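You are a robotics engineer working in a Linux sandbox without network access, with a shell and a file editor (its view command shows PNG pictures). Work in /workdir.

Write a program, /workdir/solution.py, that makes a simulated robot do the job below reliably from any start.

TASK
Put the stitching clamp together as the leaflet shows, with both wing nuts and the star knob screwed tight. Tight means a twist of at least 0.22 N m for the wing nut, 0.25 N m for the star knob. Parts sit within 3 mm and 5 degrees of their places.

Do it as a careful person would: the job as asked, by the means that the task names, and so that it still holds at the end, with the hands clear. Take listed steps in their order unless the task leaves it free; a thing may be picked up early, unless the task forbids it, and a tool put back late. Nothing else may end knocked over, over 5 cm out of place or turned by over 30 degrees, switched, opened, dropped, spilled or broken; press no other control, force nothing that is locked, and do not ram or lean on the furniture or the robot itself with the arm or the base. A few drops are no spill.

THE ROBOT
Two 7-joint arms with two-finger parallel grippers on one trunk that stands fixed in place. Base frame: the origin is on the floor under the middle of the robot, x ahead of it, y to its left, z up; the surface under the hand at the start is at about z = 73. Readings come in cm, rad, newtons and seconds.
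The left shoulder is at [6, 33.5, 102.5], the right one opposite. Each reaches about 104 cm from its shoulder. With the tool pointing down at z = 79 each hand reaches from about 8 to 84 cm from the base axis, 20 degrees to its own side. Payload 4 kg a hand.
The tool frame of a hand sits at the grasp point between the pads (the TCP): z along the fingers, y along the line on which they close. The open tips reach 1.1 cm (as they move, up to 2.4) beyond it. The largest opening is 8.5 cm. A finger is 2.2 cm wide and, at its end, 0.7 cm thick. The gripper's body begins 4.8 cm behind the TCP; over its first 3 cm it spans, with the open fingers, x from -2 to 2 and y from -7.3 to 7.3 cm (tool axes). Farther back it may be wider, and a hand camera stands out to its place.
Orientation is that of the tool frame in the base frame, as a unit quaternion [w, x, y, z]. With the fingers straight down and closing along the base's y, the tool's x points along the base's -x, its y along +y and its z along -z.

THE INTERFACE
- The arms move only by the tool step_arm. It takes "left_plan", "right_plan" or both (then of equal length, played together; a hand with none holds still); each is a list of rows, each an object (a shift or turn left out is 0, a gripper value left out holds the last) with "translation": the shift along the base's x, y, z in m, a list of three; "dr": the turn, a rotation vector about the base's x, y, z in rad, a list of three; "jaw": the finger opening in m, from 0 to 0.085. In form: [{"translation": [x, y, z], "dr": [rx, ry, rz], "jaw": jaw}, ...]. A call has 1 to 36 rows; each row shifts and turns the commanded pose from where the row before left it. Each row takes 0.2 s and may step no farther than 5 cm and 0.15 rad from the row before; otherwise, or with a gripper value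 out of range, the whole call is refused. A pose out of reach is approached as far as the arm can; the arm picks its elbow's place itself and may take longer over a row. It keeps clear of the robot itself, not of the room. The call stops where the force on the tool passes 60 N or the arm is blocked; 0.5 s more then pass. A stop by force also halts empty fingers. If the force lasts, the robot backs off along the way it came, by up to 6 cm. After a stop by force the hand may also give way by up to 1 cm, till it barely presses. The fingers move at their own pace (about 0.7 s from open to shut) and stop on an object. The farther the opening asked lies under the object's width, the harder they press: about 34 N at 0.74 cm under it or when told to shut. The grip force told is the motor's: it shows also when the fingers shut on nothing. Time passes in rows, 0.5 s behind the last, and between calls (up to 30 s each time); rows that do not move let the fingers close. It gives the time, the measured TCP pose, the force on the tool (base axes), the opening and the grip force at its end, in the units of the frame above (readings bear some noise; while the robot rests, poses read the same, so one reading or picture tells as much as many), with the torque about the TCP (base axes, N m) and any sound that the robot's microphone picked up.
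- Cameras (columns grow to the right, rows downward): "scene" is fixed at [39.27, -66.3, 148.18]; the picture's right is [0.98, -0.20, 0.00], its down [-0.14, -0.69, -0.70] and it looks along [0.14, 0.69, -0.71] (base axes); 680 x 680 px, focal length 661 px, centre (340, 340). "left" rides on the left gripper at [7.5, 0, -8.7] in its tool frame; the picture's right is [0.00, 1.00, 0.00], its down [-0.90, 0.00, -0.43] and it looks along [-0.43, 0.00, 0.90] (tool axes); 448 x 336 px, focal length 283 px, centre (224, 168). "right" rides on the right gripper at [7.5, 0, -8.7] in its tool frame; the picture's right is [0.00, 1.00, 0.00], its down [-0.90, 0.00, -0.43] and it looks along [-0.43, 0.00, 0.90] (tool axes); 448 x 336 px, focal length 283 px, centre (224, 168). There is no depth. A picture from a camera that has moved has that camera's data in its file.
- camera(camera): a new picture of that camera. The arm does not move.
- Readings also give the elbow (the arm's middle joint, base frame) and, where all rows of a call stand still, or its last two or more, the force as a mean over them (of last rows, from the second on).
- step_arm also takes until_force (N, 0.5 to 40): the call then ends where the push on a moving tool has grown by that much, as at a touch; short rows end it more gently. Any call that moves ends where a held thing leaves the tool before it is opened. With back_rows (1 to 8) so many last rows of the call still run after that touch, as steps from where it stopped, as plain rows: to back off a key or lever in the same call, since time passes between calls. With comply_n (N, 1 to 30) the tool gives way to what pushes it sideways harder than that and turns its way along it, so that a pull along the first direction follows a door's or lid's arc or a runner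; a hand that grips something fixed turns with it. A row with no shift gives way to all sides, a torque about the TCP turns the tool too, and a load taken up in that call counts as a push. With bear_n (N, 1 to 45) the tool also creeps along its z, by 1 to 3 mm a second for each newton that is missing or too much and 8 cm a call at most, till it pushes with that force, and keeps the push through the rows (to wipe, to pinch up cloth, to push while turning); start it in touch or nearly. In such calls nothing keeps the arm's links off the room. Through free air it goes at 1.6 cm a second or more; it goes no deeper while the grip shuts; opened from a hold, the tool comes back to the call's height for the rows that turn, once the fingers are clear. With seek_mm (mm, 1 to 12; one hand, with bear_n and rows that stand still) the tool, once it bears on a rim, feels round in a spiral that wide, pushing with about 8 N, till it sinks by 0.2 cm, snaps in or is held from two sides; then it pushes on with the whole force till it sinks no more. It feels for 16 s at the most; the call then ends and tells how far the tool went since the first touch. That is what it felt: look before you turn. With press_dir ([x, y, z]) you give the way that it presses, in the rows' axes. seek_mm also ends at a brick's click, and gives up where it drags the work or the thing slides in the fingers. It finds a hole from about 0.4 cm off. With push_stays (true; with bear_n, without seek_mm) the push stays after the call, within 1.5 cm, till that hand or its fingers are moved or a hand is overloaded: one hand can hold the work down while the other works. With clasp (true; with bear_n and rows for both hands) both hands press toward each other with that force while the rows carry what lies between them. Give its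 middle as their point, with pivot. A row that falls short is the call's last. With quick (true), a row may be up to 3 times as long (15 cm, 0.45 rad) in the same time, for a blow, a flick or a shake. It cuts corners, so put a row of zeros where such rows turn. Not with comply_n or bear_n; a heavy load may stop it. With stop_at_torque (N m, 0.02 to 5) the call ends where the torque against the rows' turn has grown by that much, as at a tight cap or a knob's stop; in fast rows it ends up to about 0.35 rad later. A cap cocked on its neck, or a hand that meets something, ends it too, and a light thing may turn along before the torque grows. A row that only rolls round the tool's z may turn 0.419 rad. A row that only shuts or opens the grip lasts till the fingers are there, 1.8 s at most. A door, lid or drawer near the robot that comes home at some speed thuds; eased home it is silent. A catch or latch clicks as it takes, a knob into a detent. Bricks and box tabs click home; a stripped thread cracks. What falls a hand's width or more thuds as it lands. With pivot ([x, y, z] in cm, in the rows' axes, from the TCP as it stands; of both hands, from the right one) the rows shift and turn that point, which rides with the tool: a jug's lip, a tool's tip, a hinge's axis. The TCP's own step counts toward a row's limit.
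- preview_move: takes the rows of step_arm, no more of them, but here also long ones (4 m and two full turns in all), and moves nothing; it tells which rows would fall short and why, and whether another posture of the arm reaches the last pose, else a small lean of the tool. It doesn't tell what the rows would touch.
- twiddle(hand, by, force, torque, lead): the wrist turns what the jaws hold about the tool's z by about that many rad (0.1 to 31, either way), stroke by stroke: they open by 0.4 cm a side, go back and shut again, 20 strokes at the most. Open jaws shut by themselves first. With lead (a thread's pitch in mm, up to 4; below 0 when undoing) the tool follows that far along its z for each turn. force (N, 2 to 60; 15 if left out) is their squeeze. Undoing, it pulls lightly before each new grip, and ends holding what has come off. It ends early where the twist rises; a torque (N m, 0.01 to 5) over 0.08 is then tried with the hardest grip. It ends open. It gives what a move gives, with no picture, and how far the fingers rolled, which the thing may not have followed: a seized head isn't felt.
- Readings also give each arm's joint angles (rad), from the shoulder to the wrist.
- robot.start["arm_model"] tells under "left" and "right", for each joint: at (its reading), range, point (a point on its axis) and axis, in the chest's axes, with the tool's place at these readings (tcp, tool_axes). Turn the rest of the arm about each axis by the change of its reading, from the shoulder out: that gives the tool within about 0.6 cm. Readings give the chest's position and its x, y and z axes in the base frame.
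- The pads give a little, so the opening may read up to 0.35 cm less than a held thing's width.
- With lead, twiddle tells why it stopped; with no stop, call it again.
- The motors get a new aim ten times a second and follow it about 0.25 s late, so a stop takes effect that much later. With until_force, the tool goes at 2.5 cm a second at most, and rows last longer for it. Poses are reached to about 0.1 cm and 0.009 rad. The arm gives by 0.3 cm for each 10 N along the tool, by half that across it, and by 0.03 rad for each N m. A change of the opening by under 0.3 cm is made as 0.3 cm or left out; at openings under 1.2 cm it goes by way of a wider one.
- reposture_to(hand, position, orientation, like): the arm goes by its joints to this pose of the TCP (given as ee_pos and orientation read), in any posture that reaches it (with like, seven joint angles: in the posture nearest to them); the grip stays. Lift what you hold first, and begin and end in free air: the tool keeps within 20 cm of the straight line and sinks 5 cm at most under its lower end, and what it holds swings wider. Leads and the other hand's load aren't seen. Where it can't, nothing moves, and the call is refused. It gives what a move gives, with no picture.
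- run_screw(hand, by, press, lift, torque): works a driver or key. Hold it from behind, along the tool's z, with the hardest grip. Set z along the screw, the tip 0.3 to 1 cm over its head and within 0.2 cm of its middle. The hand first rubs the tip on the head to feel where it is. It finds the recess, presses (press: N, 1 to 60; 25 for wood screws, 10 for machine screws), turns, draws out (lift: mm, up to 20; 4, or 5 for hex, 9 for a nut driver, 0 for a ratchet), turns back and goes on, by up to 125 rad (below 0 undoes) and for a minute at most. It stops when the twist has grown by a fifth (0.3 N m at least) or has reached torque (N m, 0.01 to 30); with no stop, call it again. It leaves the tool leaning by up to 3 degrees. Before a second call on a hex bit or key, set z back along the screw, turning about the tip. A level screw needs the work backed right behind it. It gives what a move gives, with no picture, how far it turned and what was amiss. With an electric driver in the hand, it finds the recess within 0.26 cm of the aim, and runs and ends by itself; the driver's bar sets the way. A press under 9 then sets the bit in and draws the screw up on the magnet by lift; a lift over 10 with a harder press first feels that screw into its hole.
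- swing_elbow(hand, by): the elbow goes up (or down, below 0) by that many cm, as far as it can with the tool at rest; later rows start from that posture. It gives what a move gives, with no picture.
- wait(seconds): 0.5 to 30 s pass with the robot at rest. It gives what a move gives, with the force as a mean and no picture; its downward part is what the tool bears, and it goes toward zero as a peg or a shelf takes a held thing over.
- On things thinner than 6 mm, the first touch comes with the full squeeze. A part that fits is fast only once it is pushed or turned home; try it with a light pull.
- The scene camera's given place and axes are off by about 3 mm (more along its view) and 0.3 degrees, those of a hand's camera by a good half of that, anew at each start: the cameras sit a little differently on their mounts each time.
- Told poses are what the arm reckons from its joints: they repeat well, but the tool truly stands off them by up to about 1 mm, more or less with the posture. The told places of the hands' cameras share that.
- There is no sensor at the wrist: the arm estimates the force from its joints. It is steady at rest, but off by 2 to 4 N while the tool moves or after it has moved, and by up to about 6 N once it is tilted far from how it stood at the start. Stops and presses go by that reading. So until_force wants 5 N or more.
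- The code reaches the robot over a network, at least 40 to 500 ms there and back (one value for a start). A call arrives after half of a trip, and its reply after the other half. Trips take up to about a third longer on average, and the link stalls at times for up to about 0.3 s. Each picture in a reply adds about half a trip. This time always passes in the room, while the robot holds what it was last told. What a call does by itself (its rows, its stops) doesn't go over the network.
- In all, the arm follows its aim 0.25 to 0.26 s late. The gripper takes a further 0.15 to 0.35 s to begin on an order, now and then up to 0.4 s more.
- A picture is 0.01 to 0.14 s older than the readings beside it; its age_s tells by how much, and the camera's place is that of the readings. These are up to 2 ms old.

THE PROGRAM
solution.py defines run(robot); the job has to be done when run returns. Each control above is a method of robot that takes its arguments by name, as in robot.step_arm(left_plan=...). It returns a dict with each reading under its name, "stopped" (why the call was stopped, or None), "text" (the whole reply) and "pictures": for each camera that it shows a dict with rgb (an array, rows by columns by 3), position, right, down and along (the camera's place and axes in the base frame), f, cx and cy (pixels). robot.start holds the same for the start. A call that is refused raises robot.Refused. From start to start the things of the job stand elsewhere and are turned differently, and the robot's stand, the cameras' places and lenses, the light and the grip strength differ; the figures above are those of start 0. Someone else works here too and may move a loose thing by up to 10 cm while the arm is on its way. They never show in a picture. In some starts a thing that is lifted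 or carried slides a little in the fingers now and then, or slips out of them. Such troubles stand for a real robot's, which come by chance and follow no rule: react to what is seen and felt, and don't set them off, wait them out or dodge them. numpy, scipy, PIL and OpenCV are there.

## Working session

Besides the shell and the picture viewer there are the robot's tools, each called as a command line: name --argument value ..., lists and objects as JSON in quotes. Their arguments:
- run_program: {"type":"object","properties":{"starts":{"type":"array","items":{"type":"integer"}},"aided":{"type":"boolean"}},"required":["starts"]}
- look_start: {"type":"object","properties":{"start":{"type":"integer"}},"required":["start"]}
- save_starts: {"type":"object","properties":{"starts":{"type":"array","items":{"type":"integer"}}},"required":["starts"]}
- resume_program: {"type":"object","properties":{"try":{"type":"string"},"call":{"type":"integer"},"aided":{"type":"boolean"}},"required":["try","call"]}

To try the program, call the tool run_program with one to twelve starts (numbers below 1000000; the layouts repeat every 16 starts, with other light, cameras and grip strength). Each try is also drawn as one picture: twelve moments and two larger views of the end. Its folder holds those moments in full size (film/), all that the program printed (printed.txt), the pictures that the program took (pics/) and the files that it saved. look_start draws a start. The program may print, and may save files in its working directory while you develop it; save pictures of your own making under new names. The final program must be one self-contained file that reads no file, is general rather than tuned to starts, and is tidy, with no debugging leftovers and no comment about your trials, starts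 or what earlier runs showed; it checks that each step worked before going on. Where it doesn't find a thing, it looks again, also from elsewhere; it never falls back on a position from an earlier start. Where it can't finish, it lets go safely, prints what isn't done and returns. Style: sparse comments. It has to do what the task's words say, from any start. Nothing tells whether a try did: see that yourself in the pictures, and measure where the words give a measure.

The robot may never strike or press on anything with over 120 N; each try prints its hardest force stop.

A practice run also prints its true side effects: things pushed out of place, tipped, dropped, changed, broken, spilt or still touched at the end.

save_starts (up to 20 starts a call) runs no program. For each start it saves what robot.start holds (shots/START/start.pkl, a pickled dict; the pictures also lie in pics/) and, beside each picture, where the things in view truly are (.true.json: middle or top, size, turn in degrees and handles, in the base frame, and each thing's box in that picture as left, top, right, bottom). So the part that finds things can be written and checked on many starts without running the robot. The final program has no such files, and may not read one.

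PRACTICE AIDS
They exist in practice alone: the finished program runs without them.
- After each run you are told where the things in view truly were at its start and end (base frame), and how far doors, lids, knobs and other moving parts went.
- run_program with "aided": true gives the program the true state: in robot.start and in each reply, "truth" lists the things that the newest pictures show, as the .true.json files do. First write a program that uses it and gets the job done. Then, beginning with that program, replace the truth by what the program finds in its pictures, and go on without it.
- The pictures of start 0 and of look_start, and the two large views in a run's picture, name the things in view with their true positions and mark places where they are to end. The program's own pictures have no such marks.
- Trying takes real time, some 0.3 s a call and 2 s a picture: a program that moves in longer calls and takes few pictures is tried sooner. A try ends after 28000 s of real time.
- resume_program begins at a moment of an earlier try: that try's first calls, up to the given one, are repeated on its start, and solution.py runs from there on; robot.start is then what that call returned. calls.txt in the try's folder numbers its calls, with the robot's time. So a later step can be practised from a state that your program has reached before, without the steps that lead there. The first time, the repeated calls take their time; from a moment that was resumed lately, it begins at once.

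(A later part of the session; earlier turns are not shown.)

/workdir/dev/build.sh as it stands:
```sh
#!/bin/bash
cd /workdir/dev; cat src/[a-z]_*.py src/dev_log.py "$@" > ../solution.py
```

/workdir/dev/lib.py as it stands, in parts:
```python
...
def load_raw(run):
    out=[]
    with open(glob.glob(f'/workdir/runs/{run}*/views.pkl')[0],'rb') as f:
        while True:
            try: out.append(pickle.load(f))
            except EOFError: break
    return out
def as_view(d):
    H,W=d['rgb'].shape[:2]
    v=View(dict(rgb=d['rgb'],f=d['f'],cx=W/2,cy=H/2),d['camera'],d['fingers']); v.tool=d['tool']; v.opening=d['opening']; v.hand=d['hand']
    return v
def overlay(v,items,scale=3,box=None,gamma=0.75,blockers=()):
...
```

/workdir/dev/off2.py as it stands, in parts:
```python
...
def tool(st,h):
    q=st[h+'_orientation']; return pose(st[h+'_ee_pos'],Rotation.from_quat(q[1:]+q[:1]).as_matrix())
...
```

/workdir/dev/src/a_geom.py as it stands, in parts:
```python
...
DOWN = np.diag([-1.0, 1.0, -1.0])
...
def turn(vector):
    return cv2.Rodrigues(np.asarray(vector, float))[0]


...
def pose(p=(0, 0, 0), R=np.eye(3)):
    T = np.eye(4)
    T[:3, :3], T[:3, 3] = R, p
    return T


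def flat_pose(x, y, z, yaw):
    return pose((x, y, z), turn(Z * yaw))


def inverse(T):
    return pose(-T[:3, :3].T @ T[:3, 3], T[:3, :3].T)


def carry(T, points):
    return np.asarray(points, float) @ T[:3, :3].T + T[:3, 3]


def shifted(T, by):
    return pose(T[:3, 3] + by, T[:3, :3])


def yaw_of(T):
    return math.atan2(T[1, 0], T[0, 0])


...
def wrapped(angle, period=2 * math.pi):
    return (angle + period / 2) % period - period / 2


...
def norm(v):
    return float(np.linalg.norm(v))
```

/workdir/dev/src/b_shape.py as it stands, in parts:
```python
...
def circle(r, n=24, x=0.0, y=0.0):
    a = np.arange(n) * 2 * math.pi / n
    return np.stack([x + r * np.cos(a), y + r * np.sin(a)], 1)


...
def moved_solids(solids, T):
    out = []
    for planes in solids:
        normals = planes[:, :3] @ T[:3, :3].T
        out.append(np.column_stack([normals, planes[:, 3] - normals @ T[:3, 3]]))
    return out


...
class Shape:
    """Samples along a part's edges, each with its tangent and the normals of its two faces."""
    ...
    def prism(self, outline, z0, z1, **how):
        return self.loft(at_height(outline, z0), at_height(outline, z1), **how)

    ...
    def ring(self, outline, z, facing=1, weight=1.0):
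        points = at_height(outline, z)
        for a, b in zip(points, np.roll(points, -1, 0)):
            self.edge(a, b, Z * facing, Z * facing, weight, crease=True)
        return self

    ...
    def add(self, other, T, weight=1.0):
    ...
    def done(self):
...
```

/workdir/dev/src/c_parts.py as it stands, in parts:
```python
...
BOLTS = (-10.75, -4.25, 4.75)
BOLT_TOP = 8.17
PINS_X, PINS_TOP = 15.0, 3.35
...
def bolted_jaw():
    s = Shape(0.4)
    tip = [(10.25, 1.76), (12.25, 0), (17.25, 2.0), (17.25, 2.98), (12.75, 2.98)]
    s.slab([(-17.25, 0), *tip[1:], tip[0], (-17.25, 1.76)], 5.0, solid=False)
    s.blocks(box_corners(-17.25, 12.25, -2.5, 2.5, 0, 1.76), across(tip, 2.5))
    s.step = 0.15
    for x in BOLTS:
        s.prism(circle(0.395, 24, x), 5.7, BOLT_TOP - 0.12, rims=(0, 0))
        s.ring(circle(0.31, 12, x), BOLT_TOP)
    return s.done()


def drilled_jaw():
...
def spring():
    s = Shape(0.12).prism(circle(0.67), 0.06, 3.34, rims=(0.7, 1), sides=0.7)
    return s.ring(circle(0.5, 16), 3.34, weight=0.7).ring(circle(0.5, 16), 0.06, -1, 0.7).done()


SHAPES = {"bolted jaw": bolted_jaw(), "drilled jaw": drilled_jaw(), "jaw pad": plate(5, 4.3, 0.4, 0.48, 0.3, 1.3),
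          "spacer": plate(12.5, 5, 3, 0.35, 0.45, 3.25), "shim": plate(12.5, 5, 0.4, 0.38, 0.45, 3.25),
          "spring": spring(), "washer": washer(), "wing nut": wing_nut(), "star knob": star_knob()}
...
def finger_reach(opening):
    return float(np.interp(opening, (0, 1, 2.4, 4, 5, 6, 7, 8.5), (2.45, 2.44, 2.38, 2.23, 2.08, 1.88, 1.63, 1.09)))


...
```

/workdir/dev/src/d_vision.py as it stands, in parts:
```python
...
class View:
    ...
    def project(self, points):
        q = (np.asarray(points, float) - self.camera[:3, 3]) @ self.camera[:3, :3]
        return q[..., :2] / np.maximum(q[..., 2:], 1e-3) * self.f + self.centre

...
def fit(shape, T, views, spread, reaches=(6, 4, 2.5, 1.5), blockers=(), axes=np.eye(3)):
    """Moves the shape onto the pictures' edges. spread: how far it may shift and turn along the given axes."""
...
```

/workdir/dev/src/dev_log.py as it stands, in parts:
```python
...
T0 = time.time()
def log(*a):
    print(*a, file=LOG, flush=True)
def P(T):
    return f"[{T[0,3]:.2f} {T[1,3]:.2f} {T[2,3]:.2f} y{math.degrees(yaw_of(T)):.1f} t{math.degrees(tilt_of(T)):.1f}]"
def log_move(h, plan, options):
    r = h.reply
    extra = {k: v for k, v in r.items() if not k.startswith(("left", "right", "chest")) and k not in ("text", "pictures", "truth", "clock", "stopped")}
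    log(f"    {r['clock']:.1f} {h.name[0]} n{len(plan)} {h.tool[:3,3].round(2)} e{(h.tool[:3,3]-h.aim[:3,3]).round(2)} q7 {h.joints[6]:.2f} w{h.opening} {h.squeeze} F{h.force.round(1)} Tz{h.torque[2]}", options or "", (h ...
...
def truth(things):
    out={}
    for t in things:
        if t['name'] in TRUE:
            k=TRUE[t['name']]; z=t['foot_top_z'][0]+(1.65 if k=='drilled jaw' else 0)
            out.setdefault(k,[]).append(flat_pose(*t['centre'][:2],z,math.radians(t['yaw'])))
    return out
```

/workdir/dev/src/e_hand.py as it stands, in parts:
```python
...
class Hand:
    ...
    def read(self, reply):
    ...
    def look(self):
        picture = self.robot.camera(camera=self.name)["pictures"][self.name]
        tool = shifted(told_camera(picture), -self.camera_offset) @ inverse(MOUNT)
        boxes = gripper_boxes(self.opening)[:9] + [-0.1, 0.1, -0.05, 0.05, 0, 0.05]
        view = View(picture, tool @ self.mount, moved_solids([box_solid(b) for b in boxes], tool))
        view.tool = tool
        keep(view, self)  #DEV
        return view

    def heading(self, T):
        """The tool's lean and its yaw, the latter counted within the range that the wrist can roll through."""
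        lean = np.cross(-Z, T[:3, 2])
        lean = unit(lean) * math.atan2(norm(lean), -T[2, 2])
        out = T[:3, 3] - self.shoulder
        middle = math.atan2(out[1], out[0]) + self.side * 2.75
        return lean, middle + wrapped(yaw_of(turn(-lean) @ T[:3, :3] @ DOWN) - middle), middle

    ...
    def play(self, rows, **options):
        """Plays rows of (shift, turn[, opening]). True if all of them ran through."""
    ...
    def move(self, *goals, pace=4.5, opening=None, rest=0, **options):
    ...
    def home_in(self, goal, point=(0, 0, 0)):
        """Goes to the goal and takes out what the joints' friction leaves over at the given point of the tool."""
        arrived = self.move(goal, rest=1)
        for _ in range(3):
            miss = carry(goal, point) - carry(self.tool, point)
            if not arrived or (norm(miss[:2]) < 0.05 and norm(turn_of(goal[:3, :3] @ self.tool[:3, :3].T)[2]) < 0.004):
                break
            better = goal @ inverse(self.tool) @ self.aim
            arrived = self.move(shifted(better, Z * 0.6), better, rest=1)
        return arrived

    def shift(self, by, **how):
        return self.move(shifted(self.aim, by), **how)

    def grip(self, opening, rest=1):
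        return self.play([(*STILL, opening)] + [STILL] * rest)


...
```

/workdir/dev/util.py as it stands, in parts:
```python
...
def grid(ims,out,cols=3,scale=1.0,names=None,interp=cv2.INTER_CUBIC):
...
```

```bash
cd /workdir/dev && grep -n -E '^    ' ../runs/006_start4/log.txt | sed -n 8,52p | cut -c1-250; cat > t1.py <<'EOF'
from lib import *
D=load_raw('006_start4')
ims=[overlay(as_view(D[i]),[],3)[150:900,250:1100] for i in (2,3,6,7,8,9)]
grid(ims,'../v/a.png',3,.75,names=(2,3,6,7,8,9))
EOF
python3 t1.py; grep -A12 "left joints allow" ../runs/006_start4/log.txt | head -5
```

```text
9:    12.2 l n2 [38.32 33.37 77.47] e[-0.03  0.02 -0.02] q7 1.65 w4.28 20.0 F[ 0.3 -0.2 -0.1] Tz0.02   
11:    13.1 l n2 [38.32 33.37 78.52] e[-0.03  0.02  0.03] q7 1.68 w4.28 19.9 F[ 0.8  0.4 -0.9] Tz-0.09   
12:    14.3 l n3 [38.34 33.36 87.41] e[-0.01  0.01  0.05] q7 1.64 w4.28 20.4 F[ 0.3  0.4 -0.5] Tz-0.09   
13:    17.6 l n13 [47.12 -8.67 88.33] e[-0.   -0.03 -0.02] q7 -0.56 w4.28 19.9 F[ 0.  -0.1  0. ] Tz0.02   
14:    view 2
15:    19.1 l n4 [58.15 -8.84 88.39] e[ 0.03 -0.01  0.04] q7 -0.52 w4.28 20.0 F[ 0.2  0.  -0.7] Tz-0.02   
16:    view 3
24:    20.9 l n2 [51.22 -8.76 88.42] e[ 0.06 -0.06  0.07] q7 -0.53 w4.28 20.2 F[ 0.3  1.2 -0.4] Tz0.06   
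26:    22.2 l n3 [51.27 -8.82 80.36] e[ 0.11 -0.02 -0.02] q7 -0.51 w4.28 19.6 F[ 0.6  0.3 -0.6] Tz-0.09   
27:    23.4 l n3 [51.12 -8.81 80.45] e[ 0.07 -0.03  0.04] q7 -0.51 w4.28 19.6 F[-0.2 -1.1 -0.2] Tz-0.03   
28:    25.2 l n5 [51.13 -8.81 80.04] e[ 0.08 -0.03  0.6 ] q7 -0.51 w4.28 19.9 F[0.7 0.5 0.4] Tz0.03 {'until_force': 8} stopped in row 5 (left hand): the force on the tool changed by as much as was asked; the commanded pose now li {'stopped in row 5 (
30:    view 4
31:    26.9 l n2 [51.08 -8.78 80.79] e[-0.05  0.03 -0.09] q7 -0.52 w4.28 19.4 F[ 0.6  0.1 -0.8] Tz0.0   
32:    27.9 l n2 [51.29 -8.69 80.3 ] e[-0.04  0.01 -0.08] q7 -0.52 w4.28 19.8 F[0.4 0.3 0.1] Tz0.05   
33:    29.0 l n3 [51.32 -8.64 80.37] e[-0.05  0.07 -0.1 ] q7 -0.51 w4.28 19.6 F[ 1.5 -0.5  0.1] Tz0.0   
34:    30.2 l n3 [51.31 -8.76 80.42] e[-0.07  0.01 -0.06] q7 -0.52 w4.28 20.1 F[ 0.3 -0.4 -0.3] Tz-0.14   
35:    31.3 l n3 [51.31 -8.65 80.36] e[-0.09  0.06 -0.08] q7 -0.51 w4.28 20.4 F[ 0.4 -0.8 -0.7] Tz-0.08   
36:    33.0 l n5 [51.36 -8.66 80.06] e[-0.04  0.05  0.59] q7 -0.51 w4.28 19.7 F[ 0.2 -0.4  0.3] Tz0.04 {'until_force': 8} stopped in row 5 (left hand): the force on the tool changed by as much as was asked; the commanded pose now li {'stopped in row 
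38:    view 5
39:    34.0 l n2 [51.33 -8.69 80.91] e[-0.03 -0.03  0.03] q7 -0.52 w4.28 20.4 F[ 0.7 -1.1 -0.9] Tz-0.05   
40:    35.0 l n2 [51.29 -8.97 80.35] e[-0.07 -0.07 -0.03] q7 -0.52 w4.28 19.6 F[ 0.6  0.5 -0.7] Tz-0.02   
41:    36.1 l n3 [51.36 -8.9  80.43] e[-0.07 -0.07  0.01] q7 -0.53 w4.28 19.8 F[ 0.8  0.  -1. ] Tz0.0   
42:    37.3 l n3 [51.39 -8.88 80.3 ] e[-0.03 -0.05 -0.07] q7 -0.53 w4.28 19.4 F[ 0.1  0.4 -0.2] Tz-0.03   
43:    38.4 l n3 [51.35 -8.86 80.45] e[-0.04 -0.01 -0.  ] q7 -0.52 w4.28 20.3 F[0.  0.  0.9] Tz0.0   
44:    55.8 l n2 [51.74 -8.04 79.72] e[ 0.35  0.81 -0.73] q7 -0.54 w4.32 19.6 F[-3.6  3.4  9.3] Tz0.17 {'bear_n': 10, 'seek_mm': 5}  {'the left tool went since the first touch': [0.35, 0.85, -0.35]}
66:    view 6
67:    57.0 l n3 [51.84 -8.25 80.35] e[ 0.1  -0.21 -0.53] q7 -0.55 w4.32 19.8 F[ 0.   0.4 -3.3] Tz0.03   
68:    57.9 l n2 [51.12 -8.75 80.46] e[-0.04 -0.05  0.08] q7 -0.53 w4.28 19.9 F[1.8 0.3 0.5] Tz-0.01   
69:    59.1 l n3 [51.12 -8.65 80.32] e[-0.08 -0.    0.01] q7 -0.53 w4.28 19.5 F[ 1.1 -0.3 -0.4] Tz0.02   
70:    60.2 l n3 [51.21 -8.75 80.4 ] e[-0.03 -0.06  0.03] q7 -0.54 w4.28 19.9 F[ 0.2 -0.4  0.1] Tz0.05   
71:    61.4 l n3 [51.17 -8.64 80.4 ] e[-0.02  0.    0.05] q7 -0.53 w4.28 19.7 F[0.6 0.4 0.4] Tz0.02   
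72:    view 7
73:    63.2 l n5 [51.24 -8.64 80.04] e[0.05 0.   0.66] q7 -0.53 w4.28 19.6 F[1.3 0.8 1.5] Tz0.01 {'until_force': 8} stopped in row 5 (left hand): the force on the tool changed by as much as was asked; the commanded pose now li {'stopped in row 5 (lef
76:    view 8
77:    64.4 l n1 [51.24 -8.64 80.04] e[0. 0. 0.] q7 -0.53 w5.76 0.1 F[1.4 0.4 0.9] Tz0.02   
78:    65.5 l n2 [51.16 -8.7  84.45] e[-0.08 -0.06  0.04] q7 -0.54 w5.76 0.0 F[ 0.3 -0.9 -0.1] Tz0.02   
79:    view 9
81:    68.5 l n11 [55.5  31.04 88.02] e[-0.03 -0.01  0.02] q7 1.18 w7.09 0.0 F[ 0.6 -0.1  0.3] Tz0.04   
82:    view 10
83:    70.1 l n5 [59.85 34.24 82.08] e[-0.05  0.04  0.  ] q7 1.25 w7.09 0.0 F[ 0.  -0.6 -0.3] Tz0.01   
84:    view 11
86:    71.0 l n1 [59.79 34.36 79.99] e[-0.05  0.03 -0.02] q7 1.24 w7.09 0.2 F[-0.2  0.6  0.1] Tz0.05   
87:    72.7 l n4 [59.73 34.36 77.5 ] e[-0.11  0.03 -0.01] q7 1.23 w7.09 0.0 F[0.4 0.  0. ] Tz0.0 {'until_force': 10}  
88:    74.8 l n2 [59.77 34.35 77.53] e[-0.07  0.02  0.02] q7 1.23 w5.0 20.0 F[ 1.6  0.6 -0.6] Tz0.01   
90:    75.9 l n2 [59.76 34.33 78.51] e[-0.08 -0.   -0.  ] q7 1.23 w5.0 19.6 F[ 0.9 -1.2 -1.7] Tz0.1   
left joints allow 
TEST jaw pad 0.2 0.2 5 depth 0.36 side [-0.67  0.57] [-3.6  3.4  9.3]
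    view 6
    57.0 l n3 [51.84 -8.25 80.35] e[ 0.1  -0.21 -0.53] q7 -0.55 w4.32 19.8 F[ 0.   0.4 -3.3] Tz0.03   
    57.9 l n2 [51.12 -8.75 80.46] e[-0.04 -0.05  0.08] q7 -0.53 w4.28 19.9 F[1.8 0.3 0.5] Tz-0.01   
```

View /workdir/v/a.png

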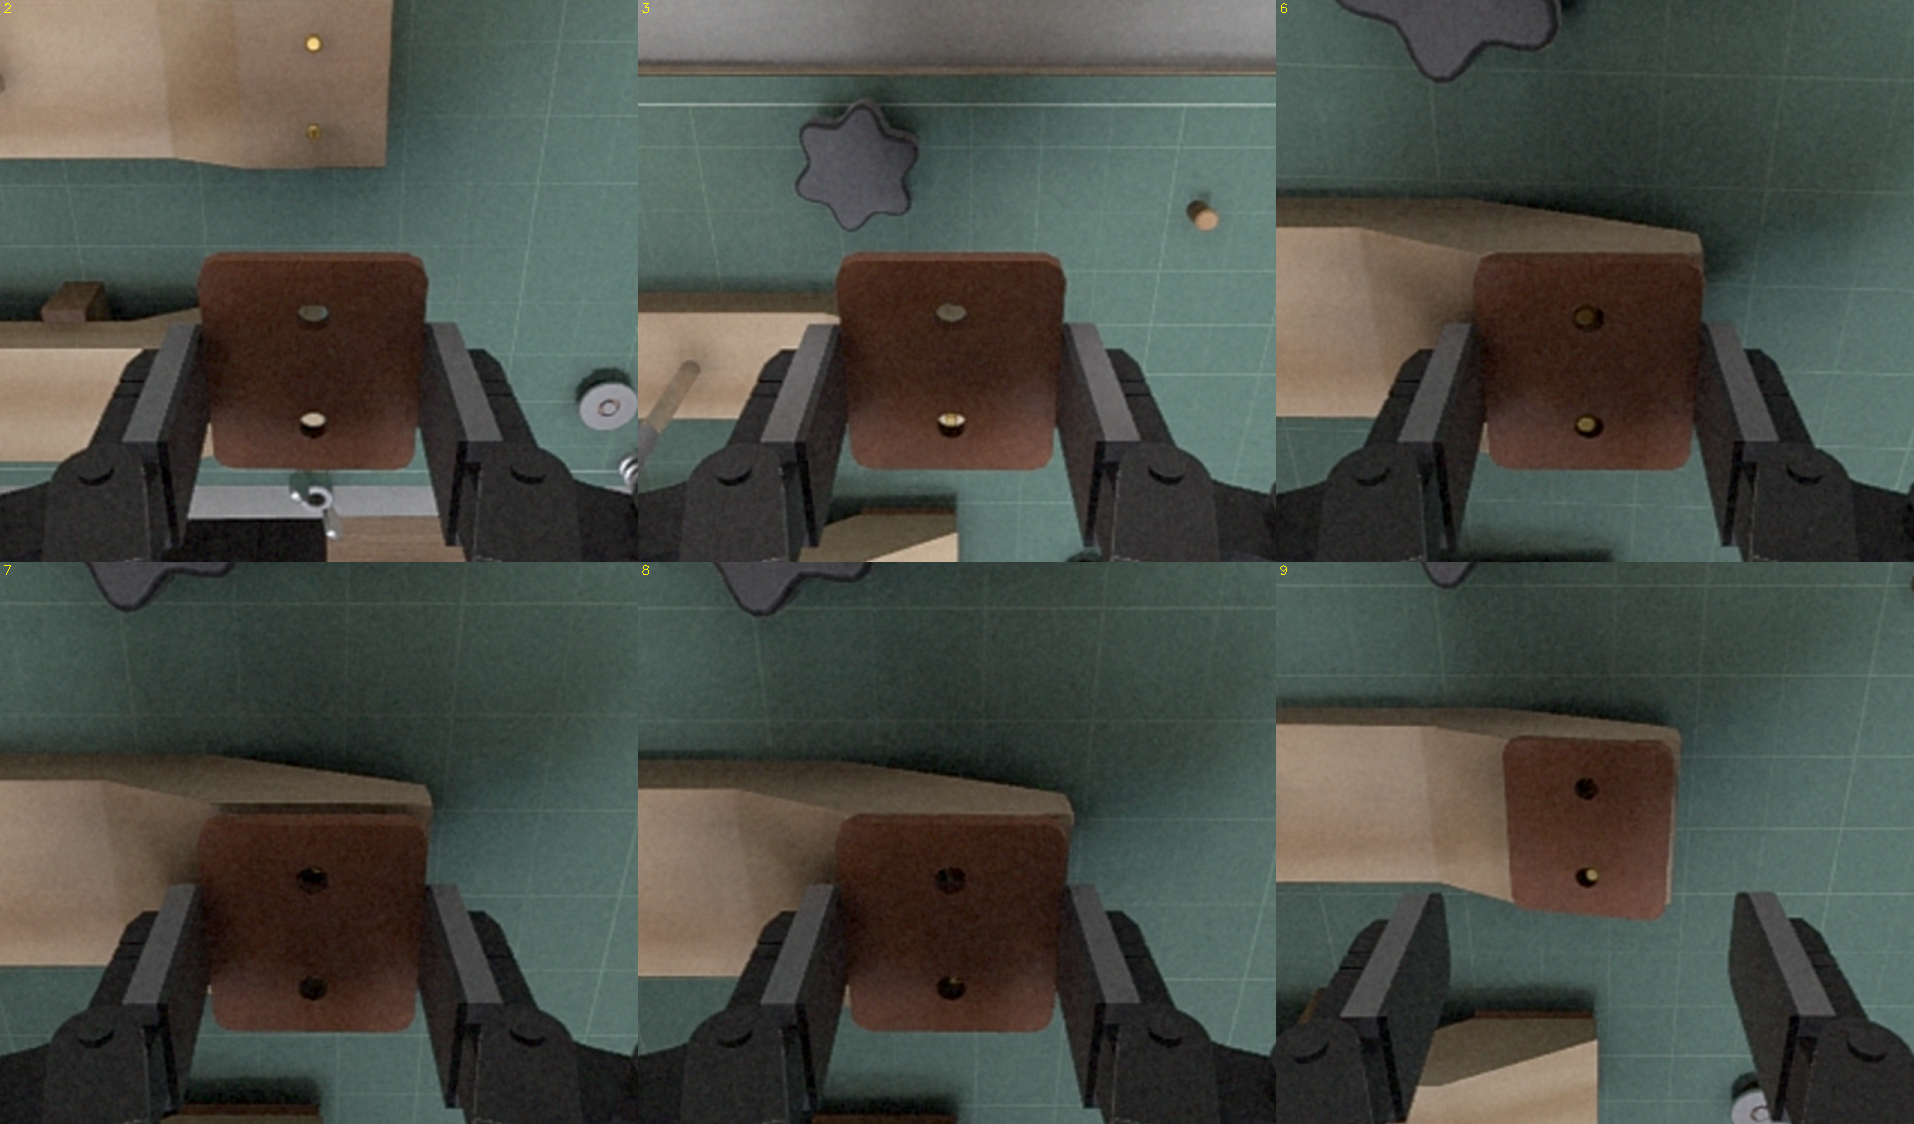

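```bash
cd /workdir/dev && grep -E 'view|found|^base|PLACED' ../runs/006_start4/log.txt | tr '\n' ' ' | sed 's/    view//g' | sed -E 's/\[[^]]*\] [0-9.]+//g' | cut -c1-1200; cat > t1.py <<'EOF'
from lib import *
D=load_raw('006_start4')
V=lambda i: as_view(D[i])
H=lambda x,z,y=0: pose([x,y,z],DOWN)
A=Shape(1).add(SHAPES['bolted jaw'],np.eye(4)).add(SHAPES['drilled jaw'],flat_pose(1.75,0,5.16,0)).done()
b=flat_pose(51.34,6.29,74.52,math.radians(-91.2))
n=len(D); print(n)
ims=[]
v=V(n-5); ims.append(overlay(v,[('washer',v.tool@H(.05,2.09))],6,600)); ims.append(overlay(v,[],6)[690:1290,1040:1640])
v=V(n-3); ims.append(overlay(v,[],6)[690:1290,1040:1640])
v=V(30); ims.append(overlay(v,[('spring',v.tool@H(.05,3.88))],6,600))
v=V(n-5); im=overlay(v,[(A,b)],4); c=(v.project(carry(b,[BOLTS[1],0,7.5]))*4).astype(int); ims.append(im[c[1]-300:c[1]+300,c[0]-300:c[0]+300])
v=V(n-4); im=overlay(v,[(A,b)],4); c=(v.project(carry(b,[BOLTS[1],0,7.5]))*4).astype(int); ims.append(im[c[1]-300:c[1]+300,c[0]-300:c[0]+300])
grid(ims,'../v/a.png',3)
EOF
python3 t1.py
```

```text
 0  1 found jaw pad   2  3 base   4  5  6  7  8  9 PLACED jaw pad   10  11 found spacer   12  13 base   14  15  16 PLACED spacer   17  18 found shim   19  20 base   21  22  23  24  25  26  27 PLACED shim   28  29 found spring   30  31 base   32  33  34 PLACED spring   35  36 found drilled jaw   37  38 base   39  40  41 PLACED drilled jaw   42  43 found washer   44  45 base   46  47  48  49  50  51  52 PLACED washer   53  54 found washer   55  56 base   57  58  59 PLACED washer  
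60
```

View /workdir/v/a.png

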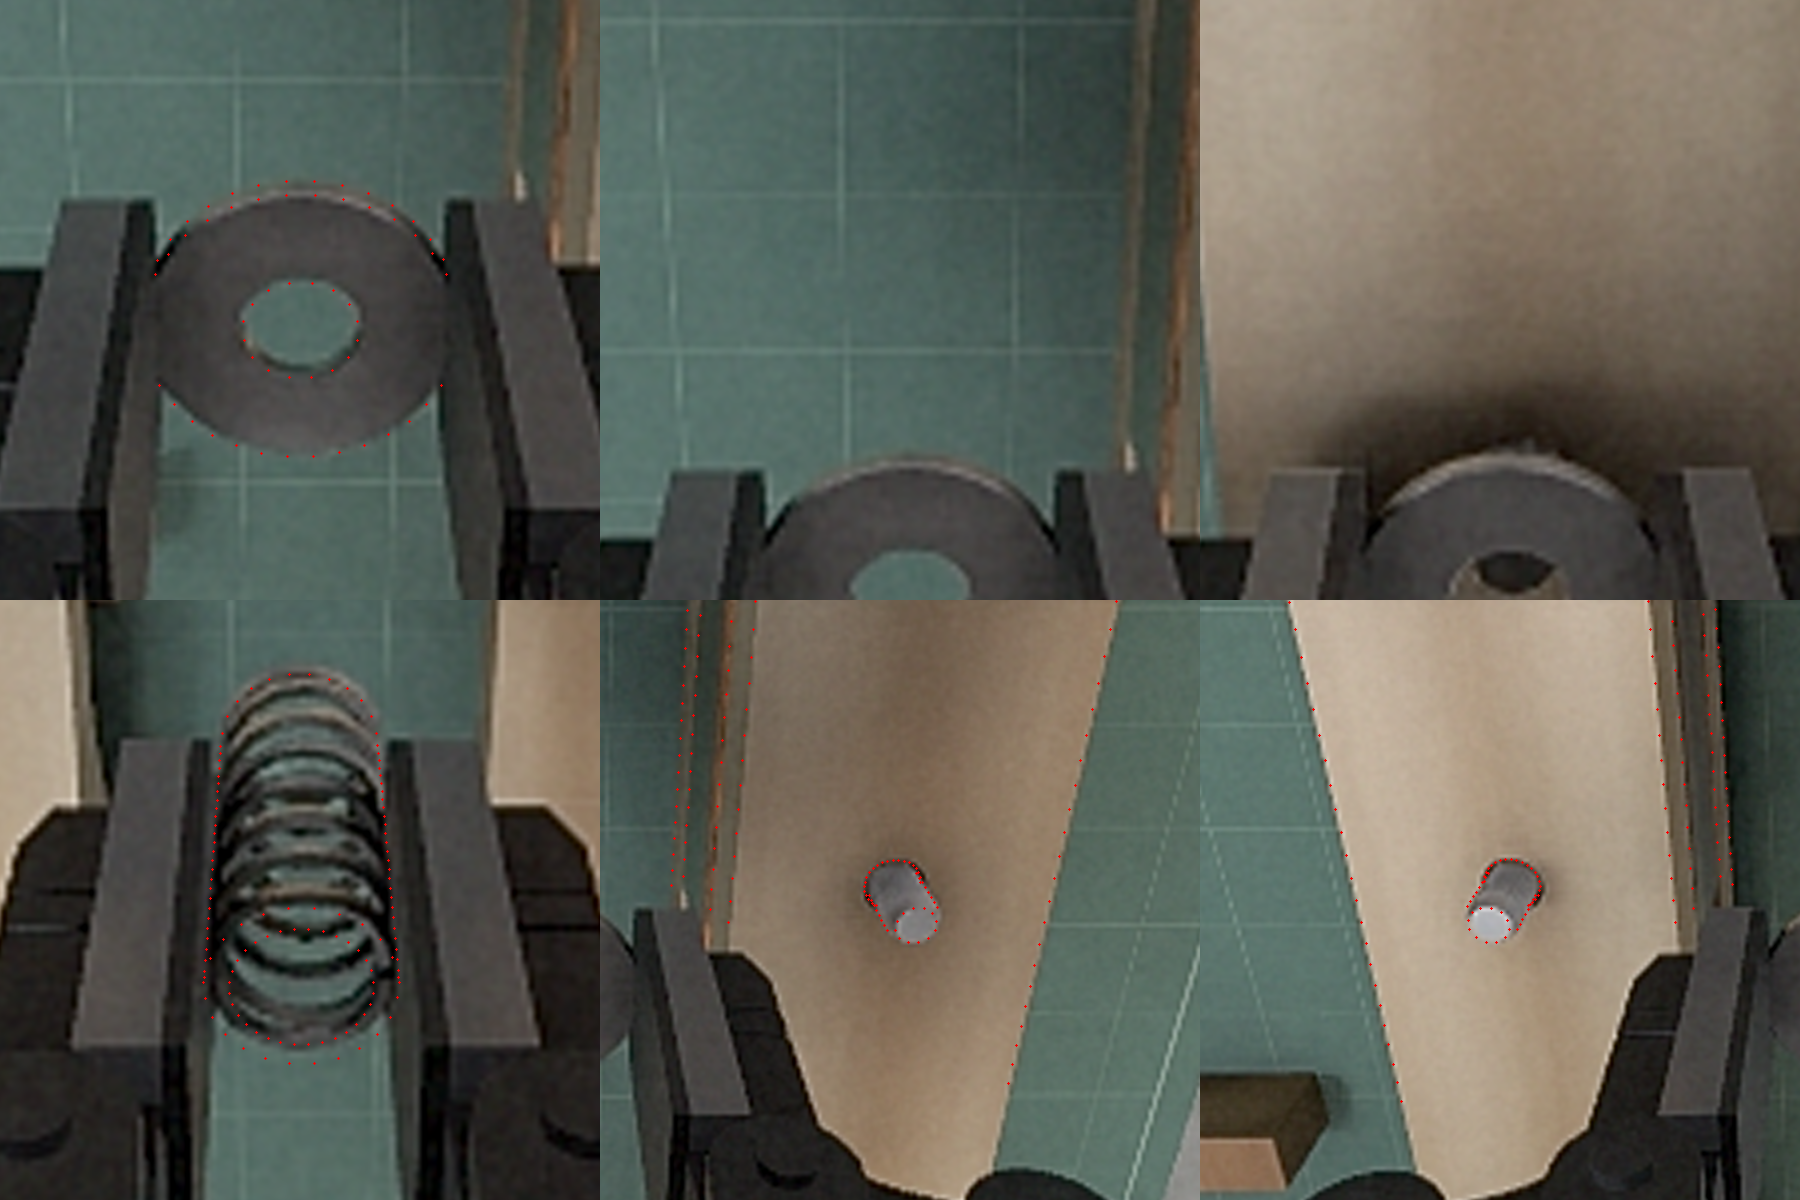

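```bash
cd /workdir/dev && python3 - <<'EOF'
s=open('src/c_parts.py').read()
s=s.replace('''        s.ring(circle(0.31, 12, x), BOLT_TOP)
''','''        s.ring(circle(0.31, 12, x), BOLT_TOP)
    for y in (-1.3, 1.3):
        s.ring(circle(0.22, 12, PINS_X, y), PINS_TOP)
''')
s=s.replace('''    s = Shape(0.12).prism(circle(0.67), 0.06, 3.34, rims=(0.7, 1), sides=0.7)
    return s.ring(circle(0.5, 16), 3.34, weight=0.7).ring(circle(0.5, 16), 0.06, -1, 0.7).done()''','''    return Shape(0.12).prism(circle(0.67), 0.1, 3.25, rims=(0.4, 0.4)).done()''')
open('src/c_parts.py','w').write(s)
s=open('src/e_hand.py').read()
s=s.replace('''        picture = self.robot.camera(camera=self.name)["pictures"][self.name]
''','''        self.last_look = self.robot.camera(camera=self.name)  #DEV
        picture = self.last_look["pictures"][self.name]
''')
s=s.replace("for _ in range(3):\n            miss","for _ in range(2):\n            miss").replace("norm(miss[:2]) < 0.05","norm(miss[:2]) < 0.06")
open('src/e_hand.py','w').write(s)
s=open('src/dev_log.py').read()
s=s.replace('''if not k.startswith(("left", "right", "chest"))''','''if not k.startswith(("left", "right", "chest", "stopped"))''').replace('[:110]','[:75]')
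open('src/dev_log.py','w').write(s)
EOF
cat > e6.py <<'EOF'

def down(p,yaw): return pose(p,turn(Z*yaw)@DOWN)
FLAT=[.3,.3,.3,.01,.01,.1]
def run(robot):
    H={n:Hand(robot,n) for n in('left','right')}; L,R=H['left'],H['right']
    T=truth(robot.start['truth']); base=T['bolted jaw'][0]; dj=T['drilled jaw'][0]
    def park(h): h.move(down([h.aim[0,3],h.aim[1,3],max(h.aim[2,3],95)],h.heading(h.aim)[1]),down([28,h.side*52,98],h.side*1.57))
    R.move(down([base[0,3]-6,base[1,3]-25,105],-1.57)); R.look(); T2=truth(R.last_look['truth'])
    for k in T2:
        if len(T2[k])>len(T.get(k,[])): T[k]=T2[k]
    park(R)
    def pick(h,kind,Tp,gyaw,width,tipz,gx=0):
        sh=SHAPES[kind]; top=sh.hull[:,2].max()
        G=pose([gx,0,tipz+finger_reach(width)],turn(Z*gyaw)@DOWN)
        g=Tp@G; hi=pose([g[0,3],g[1,3],87],g[:3,:3]); op=min(8.5,width+2.0)
        h.move(shifted(hi,hi[:3,1]*5+hi[:3,0]*1),opening=op,rest=1); a=h.look()
        h.move(hi,shifted(g,Z*(top-tipz+2.5)),rest=1); b=h.look()
        Tp,s=fit(sh,Tp,[a,b],[.3,.3,.02 if kind=='spring' else .3,.003,.003,.1]); log('found',kind,P(Tp),s)
        Tp=flat_pose(*Tp[:3,3],yaw_of(Tp))
        g=Tp@G
        h.move(shifted(g,Z*(top-tipz+.5))); h.move(g,pace=1,rest=1,until_force=10)
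        h.grip(0,1); held=inverse(h.tool)@Tp; held[1,3]=0
        log('held expected',P(held),h.opening)
        h.move(shifted(h.aim,Z*1),pace=.5)
        h.move(pose([*h.aim[:2,3],h.aim[2,3]-Tp[2,3]+base[2,3]+BOLT_TOP+1.5+(1.7 if kind=='drilled jaw' else 0)],h.aim[:3,:3]),rest=1)
        return held
    def in_hand(kind,held,vs):
        out=[]
        for v in vs:
            Th,s=fit(SHAPES[kind],v.tool@held,[v],[.05,.02,.01,.005,.005,.03],axes=v.tool[:3,:3],reaches=(3,2,1.5)); out.append(inverse(v.tool)@Th); log('  held',P(out[-1]),round(s,2))
        return out[-1]
    placed=[]
    def assembly():
        s=Shape(1).add(SHAPES['bolted jaw'],np.eye(4))
        for k,S in placed: s.add(SHAPES[k],S,0.3)
        return s.done()
    def feel(h,entry):
        h.shift(Z*(entry-.55-h.tool[2,3]),pace=.12,until_force=5)
        touch=h.tool[2,3]; log('  touch depth',round(entry-touch,2))
        if entry-touch>.2: return True
        at=np.zeros(3); a=0
        for k,r in enumerate((.12,.18,.24,.3)):
            rows=[]
            for i in range(10):
                a+=math.pi/5; to=np.array([r*math.cos(a),r*math.sin(a),-.2]); rows.append((to-at,np.zeros(3))); at=to
            h.play(rows); log('  circle',r,'sank',round(touch-h.tool[2,3],2))
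            if touch-h.tool[2,3]>.11:
                h.shift((h.tool[:3,3]-h.aim[:3,3])*[1,1,0]); return True
        return False
    def place(h,kind,held,seat,entry,off=(0,0),release=True):
        nonlocal base
        g=base@seat@inverse(held); hi=pose([g[0,3],g[1,3],h.aim[2,3]],g[:3,:3]); vs=[]
        s0=1 if (h.aim[:3,3]-hi[:3,3])@hi[:3,1]>0 else -1
        big=kind in('spacer','shim','drilled jaw')
        for sd in(s0,-s0):
            h.move(shifted(hi,hi[:3,1]*sd*(5.5 if big else 4)+hi[:3,0]*(1 if big else -2.5)),rest=1); vs.append(h.look())
        held=in_hand(kind,held,vs)
        for v in vs: v.fingers=v.fingers+moved_solids(SHAPES[kind].solids,v.tool@held)
        A=assembly()
        for v in vs:
            b,s=fit(A,base,[v],[.3,.3,.2,.002,.002,.02]); log('  single',P(b),round(s,2))
        base,s=fit(A,base,vs,[.3,.3,.2,.002,.002,.02]); log('base',P(base),s)
        base=flat_pose(*base[:3,3],yaw_of(base))
        g=base@seat@inverse(held); up=entry-seat[2,3]
        h.move(pose([g[0,3],g[1,3],h.aim[2,3]],g[:3,:3]))
        log('seat z',g[2,3],'entry z',g[2,3]+up)
        o=base[:3,0]*off[0]+base[:3,1]*off[1]
        h.home_in(shifted(g,Z*(up+.3)+o),held[:3,3])
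        if not release: return g
        ok=feel(h,g[2,3]+up)
        log('FEEL',kind,off,ok,'side',(base[:3,:2].T@(h.tool[:3,3]-g[:3,3])).round(2))
        h.shift(Z*(g[2,3]-.3-h.tool[2,3]),pace=.4,until_force=10)
        log('left to go',round(h.tool[2,3]-g[2,3],2),'side',(base[:3,:2].T@(h.tool[:3,3]-g[:3,3])).round(2)); h.look()
        h.grip(h.opening+1.5,0); h.move(shifted(h.aim,Z*(up+4)),rest=1); v=h.look()
        Tq,s=fit(SHAPES[kind],base@seat,[v],[.2,.2,.2,.03,.03,.05]); log('PLACED',kind,P(inverse(base@seat)@Tq),s)
        placed.append((kind,seat))
    hp=math.pi/2
    held=pick(L,'jaw pad',T['jaw pad'][0],hp*2,4.3,0.0); place(L,'jaw pad',held,flat_pose(15,0,2.98,hp),PINS_TOP)
    sp=T['spacer'][0]; sp=flat_pose(*sp[:3,3],wrapped(yaw_of(sp)-math.pi,math.pi)+math.pi)
    held=pick(L,'spacer',sp,0,5,1.0); place(L,'spacer',held,flat_pose(-7.5,0,1.76,math.pi),BOLT_TOP)
    held=pick(L,'shim',T['shim'][0],math.pi,5,-0.2); place(L,'shim',held,flat_pose(-7.5,0,4.76,0),BOLT_TOP,(.1,-.08))
    park(L)
    sp=flat_pose(*T['spring'][0][:3,3],-hp)
    held=pick(R,'spring',sp,0,1.35,1.4); place(R,'spring',held,flat_pose(4.75,0,1.76,0),BOLT_TOP)
    held=pick(R,'drilled jaw',dj,0,5,0.1,gx=-1); place(R,'drilled jaw',held,flat_pose(1.75,0,5.16,0),BOLT_TOP)
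    for i in range(3):
        held=pick(R,'washer',T['washer'][i],0,2.4,-0.3); place(R,'washer',held,flat_pose(BOLTS[i],0,6.94,0),BOLT_TOP,(0,.12) if i==1 else (0,0))
    nt=T['wing nut'][0]; nt=flat_pose(*nt[:3,3],wrapped(yaw_of(nt)+hp,math.pi)-hp)
    held=pick(R,'wing nut',nt,0,1.5,0.25); g=place(R,'wing nut',held,flat_pose(BOLTS[1],0,7.14,1.0),BOLT_TOP,release=False)
    h=R; entry=g[2,3]+1.03
    def tr():
        h.look(); log('TRUTH',[(t['name'][:6],t['centre'],t['yaw'],t['foot_top_z']) for t in h.last_look['truth'] if t['name'] in('wing nut','bolted clamp jaw')])
    def roll(a,dz,**k):
        n=math.ceil(abs(a)/.41); return h.play([(Z*dz/n,Z*a/n)]*n,**k)
    h.shift(Z*(entry-.55-h.tool[2,3]),pace=.12,until_force=5); log('NUT touch depth',entry-h.tool[2,3]); tr()
    h.shift(-Z*.15); roll(-3.6,-.07,stop_at_torque=.2); log('depth',entry-h.tool[2,3]); tr()
    h.shift(Z*.6,pace=.1,until_force=5); log('PULL depth',entry-h.tool[2,3]); tr()
    log('real',time.time()-T0)
EOF
./build.sh e6.py
```

```text
(no output)
```

run_program --starts '[2,4,7]' --aided true

```text
start 2: the program ran to its end; ended at 318 s after 229 calls; force stops 0; side effects: clamp nut is still touched; picture: runs/007_start2/film.png
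truly, at the start (base frame, cm): bolted clamp jaw middle [46.5, 0.4, 78.6], turned -90.0 degrees; spacer block middle [55.1, 31.3, 76.0], turned 157.0 degrees; leather shim middle [42.0, 27.1, 75.5], turned -90.0 degrees; jaw pad middle [33.0, 27.1, 75.5], turned -90.0 degrees; clamp spring middle [47.7, -22.8, 76.2], turned -34.0 degrees; drilled clamp jaw middle [35.5, 0.6, 77.0], turned -90.0 degrees; clamp washer middle [33.0, -21.4, 75.4], turned -90.0 degrees; clamp washer middle [33.0, -26.9, 75.4], turned -90.0 degrees; clamp washer middle [33.0, -32.4, 75.4], turned -90.0 degrees; wing nut middle [40.9, -28.2, 75.5], turned -97.0 degrees; wing nut middle [29.9, -36.8, 74.0], turned 169.0 degrees; star knob middle [55.6, -24.8, 75.7], turned 30.0 degrees; stitching clamp work board middle [42.5, -0.4, 74.9], turned -90.0 degrees; stitching clamp leaflet middle [72.5, -2.9, 86.3], turned -93.0 degrees
truly, at the end (base frame, cm): bolted clamp jaw middle [46.4, 0.8, 78.6], turned -90.0 degrees; spacer block middle [54.0, 8.0, 76.0], turned 104.0 degrees; leather shim middle [47.2, 6.9, 78.8], turned -89.0 degrees; jaw pad middle [46.3, -14.2, 77.7], turned 0.0 degrees; clamp spring middle [46.3, -7.4, 77.0], turned 10.0 degrees; drilled clamp jaw middle [51.6, -2.3, 78.1], turned -83.0 degrees; clamp washer middle [46.8, 10.4, 82.1], turned -91.0 degrees; clamp washer middle [44.5, 3.6, 76.4], turned -11.0 degrees; clamp washer middle [47.9, -4.5, 77.4], turned -158.0 degrees; wing nut middle [46.5, 4.2, 84.0], turned 121.0 degrees; wing nut middle [29.9, -36.8, 74.0], turned 169.0 degrees; star knob middle [55.6, -24.8, 75.7], turned 30.0 degrees; stitching clamp work board middle [42.5, -0.4, 74.9], turned -90.0 degrees; stitching clamp leaflet middle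 [72.5, -2.9, 86.3], turned -93.0 degrees

start 4: the program ran to its end; ended at 238 s after 207 calls; force stops 0; side effects: clamp nut is still touched; picture: runs/007_start4/film.png
truly, at the start (base frame, cm): bolted clamp jaw middle [51.4, 6.3, 78.6], turned -91.0 degrees; spacer block middle [59.9, 34.2, 76.0], turned -76.0 degrees; leather shim middle [47.3, 33.1, 75.5], turned -91.0 degrees; jaw pad middle [38.3, 33.3, 75.5], turned -91.0 degrees; clamp spring middle [33.4, -22.8, 76.2], turned -3.0 degrees; drilled clamp jaw middle [40.4, 6.8, 77.0], turned -91.0 degrees; clamp washer middle [37.5, -15.2, 75.4], turned -91.0 degrees; clamp washer middle [37.4, -20.7, 75.4], turned -91.0 degrees; wing nut middle [43.1, -25.5, 75.5], turned -18.0 degrees; wing nut middle [32.3, -8.3, 75.5], turned -146.0 degrees; star knob middle [59.3, -5.7, 75.7], turned 109.0 degrees; stitching clamp leaflet middle [77.9, -1.8, 86.3], turned -91.0 degrees; stitching clamp work board middle [47.3, 5.6, 74.9], turned -91.0 degrees
truly, at the end (base frame, cm): bolted clamp jaw middle [51.1, 6.4, 78.6], turned -90.0 degrees; spacer block middle [51.2, 13.8, 77.8], turned -90.0 degrees; leather shim middle [51.2, 13.8, 79.5], turned -90.0 degrees; jaw pad middle [51.1, -8.6, 77.7], turned 0.0 degrees; drilled clamp jaw middle [51.1, 4.6, 79.8], turned -91.0 degrees; clamp washer middle [51.2, 10.6, 81.6], turned -91.0 degrees; clamp washer middle [51.1, 1.6, 81.6], turned -91.0 degrees; wing nut middle [51.2, 10.6, 83.4], turned 122.0 degrees; star knob middle [59.3, -5.7, 75.7], turned 109.0 degrees; stitching clamp work board middle [47.3, 5.6, 74.9], turned -91.0 degrees; stitching clamp leaflet middle [77.9, -1.8, 86.3], turned -91.0 degrees

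start 7: the program ran to its end; ended at 334 s after 225 calls; force stops 0; side effects: clamp nut is still touched; picture: runs/007_start7/film.png
truly, at the start (base frame, cm): bolted clamp jaw middle [50.7, 4.6, 78.6], turned -89.0 degrees; spacer block middle [58.9, 38.2, 76.0], turned -109.0 degrees; leather shim middle [45.8, 31.3, 75.5], turned -89.0 degrees; jaw pad middle [36.8, 31.1, 75.5], turned -89.0 degrees; clamp spring middle [51.1, -28.6, 76.2], turned 14.0 degrees; drilled clamp jaw middle [39.7, 4.7, 77.0], turned -89.0 degrees; clamp washer middle [37.6, -17.4, 75.4], turned -89.0 degrees; clamp washer middle [37.7, -22.9, 75.4], turned -89.0 degrees; clamp washer middle [37.8, -28.4, 75.4], turned -89.0 degrees; wing nut middle [53.0, -20.2, 75.5], turned 42.0 degrees; wing nut middle [58.4, -4.9, 75.5], turned -28.0 degrees; star knob middle [57.9, -13.7, 75.7], turned 26.0 degrees; stitching clamp work board middle [46.7, 3.8, 74.9], turned -89.0 degrees; stitching clamp leaflet middle [75.9, 6.2, 86.3], turned -88.0 degrees
truly, at the end (base frame, cm): bolted clamp jaw middle [50.6, 5.7, 78.6], turned -88.0 degrees; spacer block middle [58.2, 11.8, 76.0], turned 96.0 degrees; leather shim middle [54.8, 11.9, 76.9], turned -88.0 degrees; jaw pad middle [51.0, -9.3, 77.7], turned 4.0 degrees; clamp spring middle [51.0, -0.1, 78.0], turned 18.0 degrees; drilled clamp jaw middle [54.9, 2.9, 78.4], turned -81.0 degrees; clamp washer middle [51.1, 7.8, 76.4], turned -161.0 degrees; wing nut middle [50.7, 9.0, 84.0], turned -57.0 degrees; star knob middle [58.1, -13.9, 75.7], turned 29.0 degrees; stitching clamp work board middle [46.7, 3.8, 74.9], turned -89.0 degrees; stitching clamp leaflet middle [75.9, 6.2, 86.3], turned -88.0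 degrees
```

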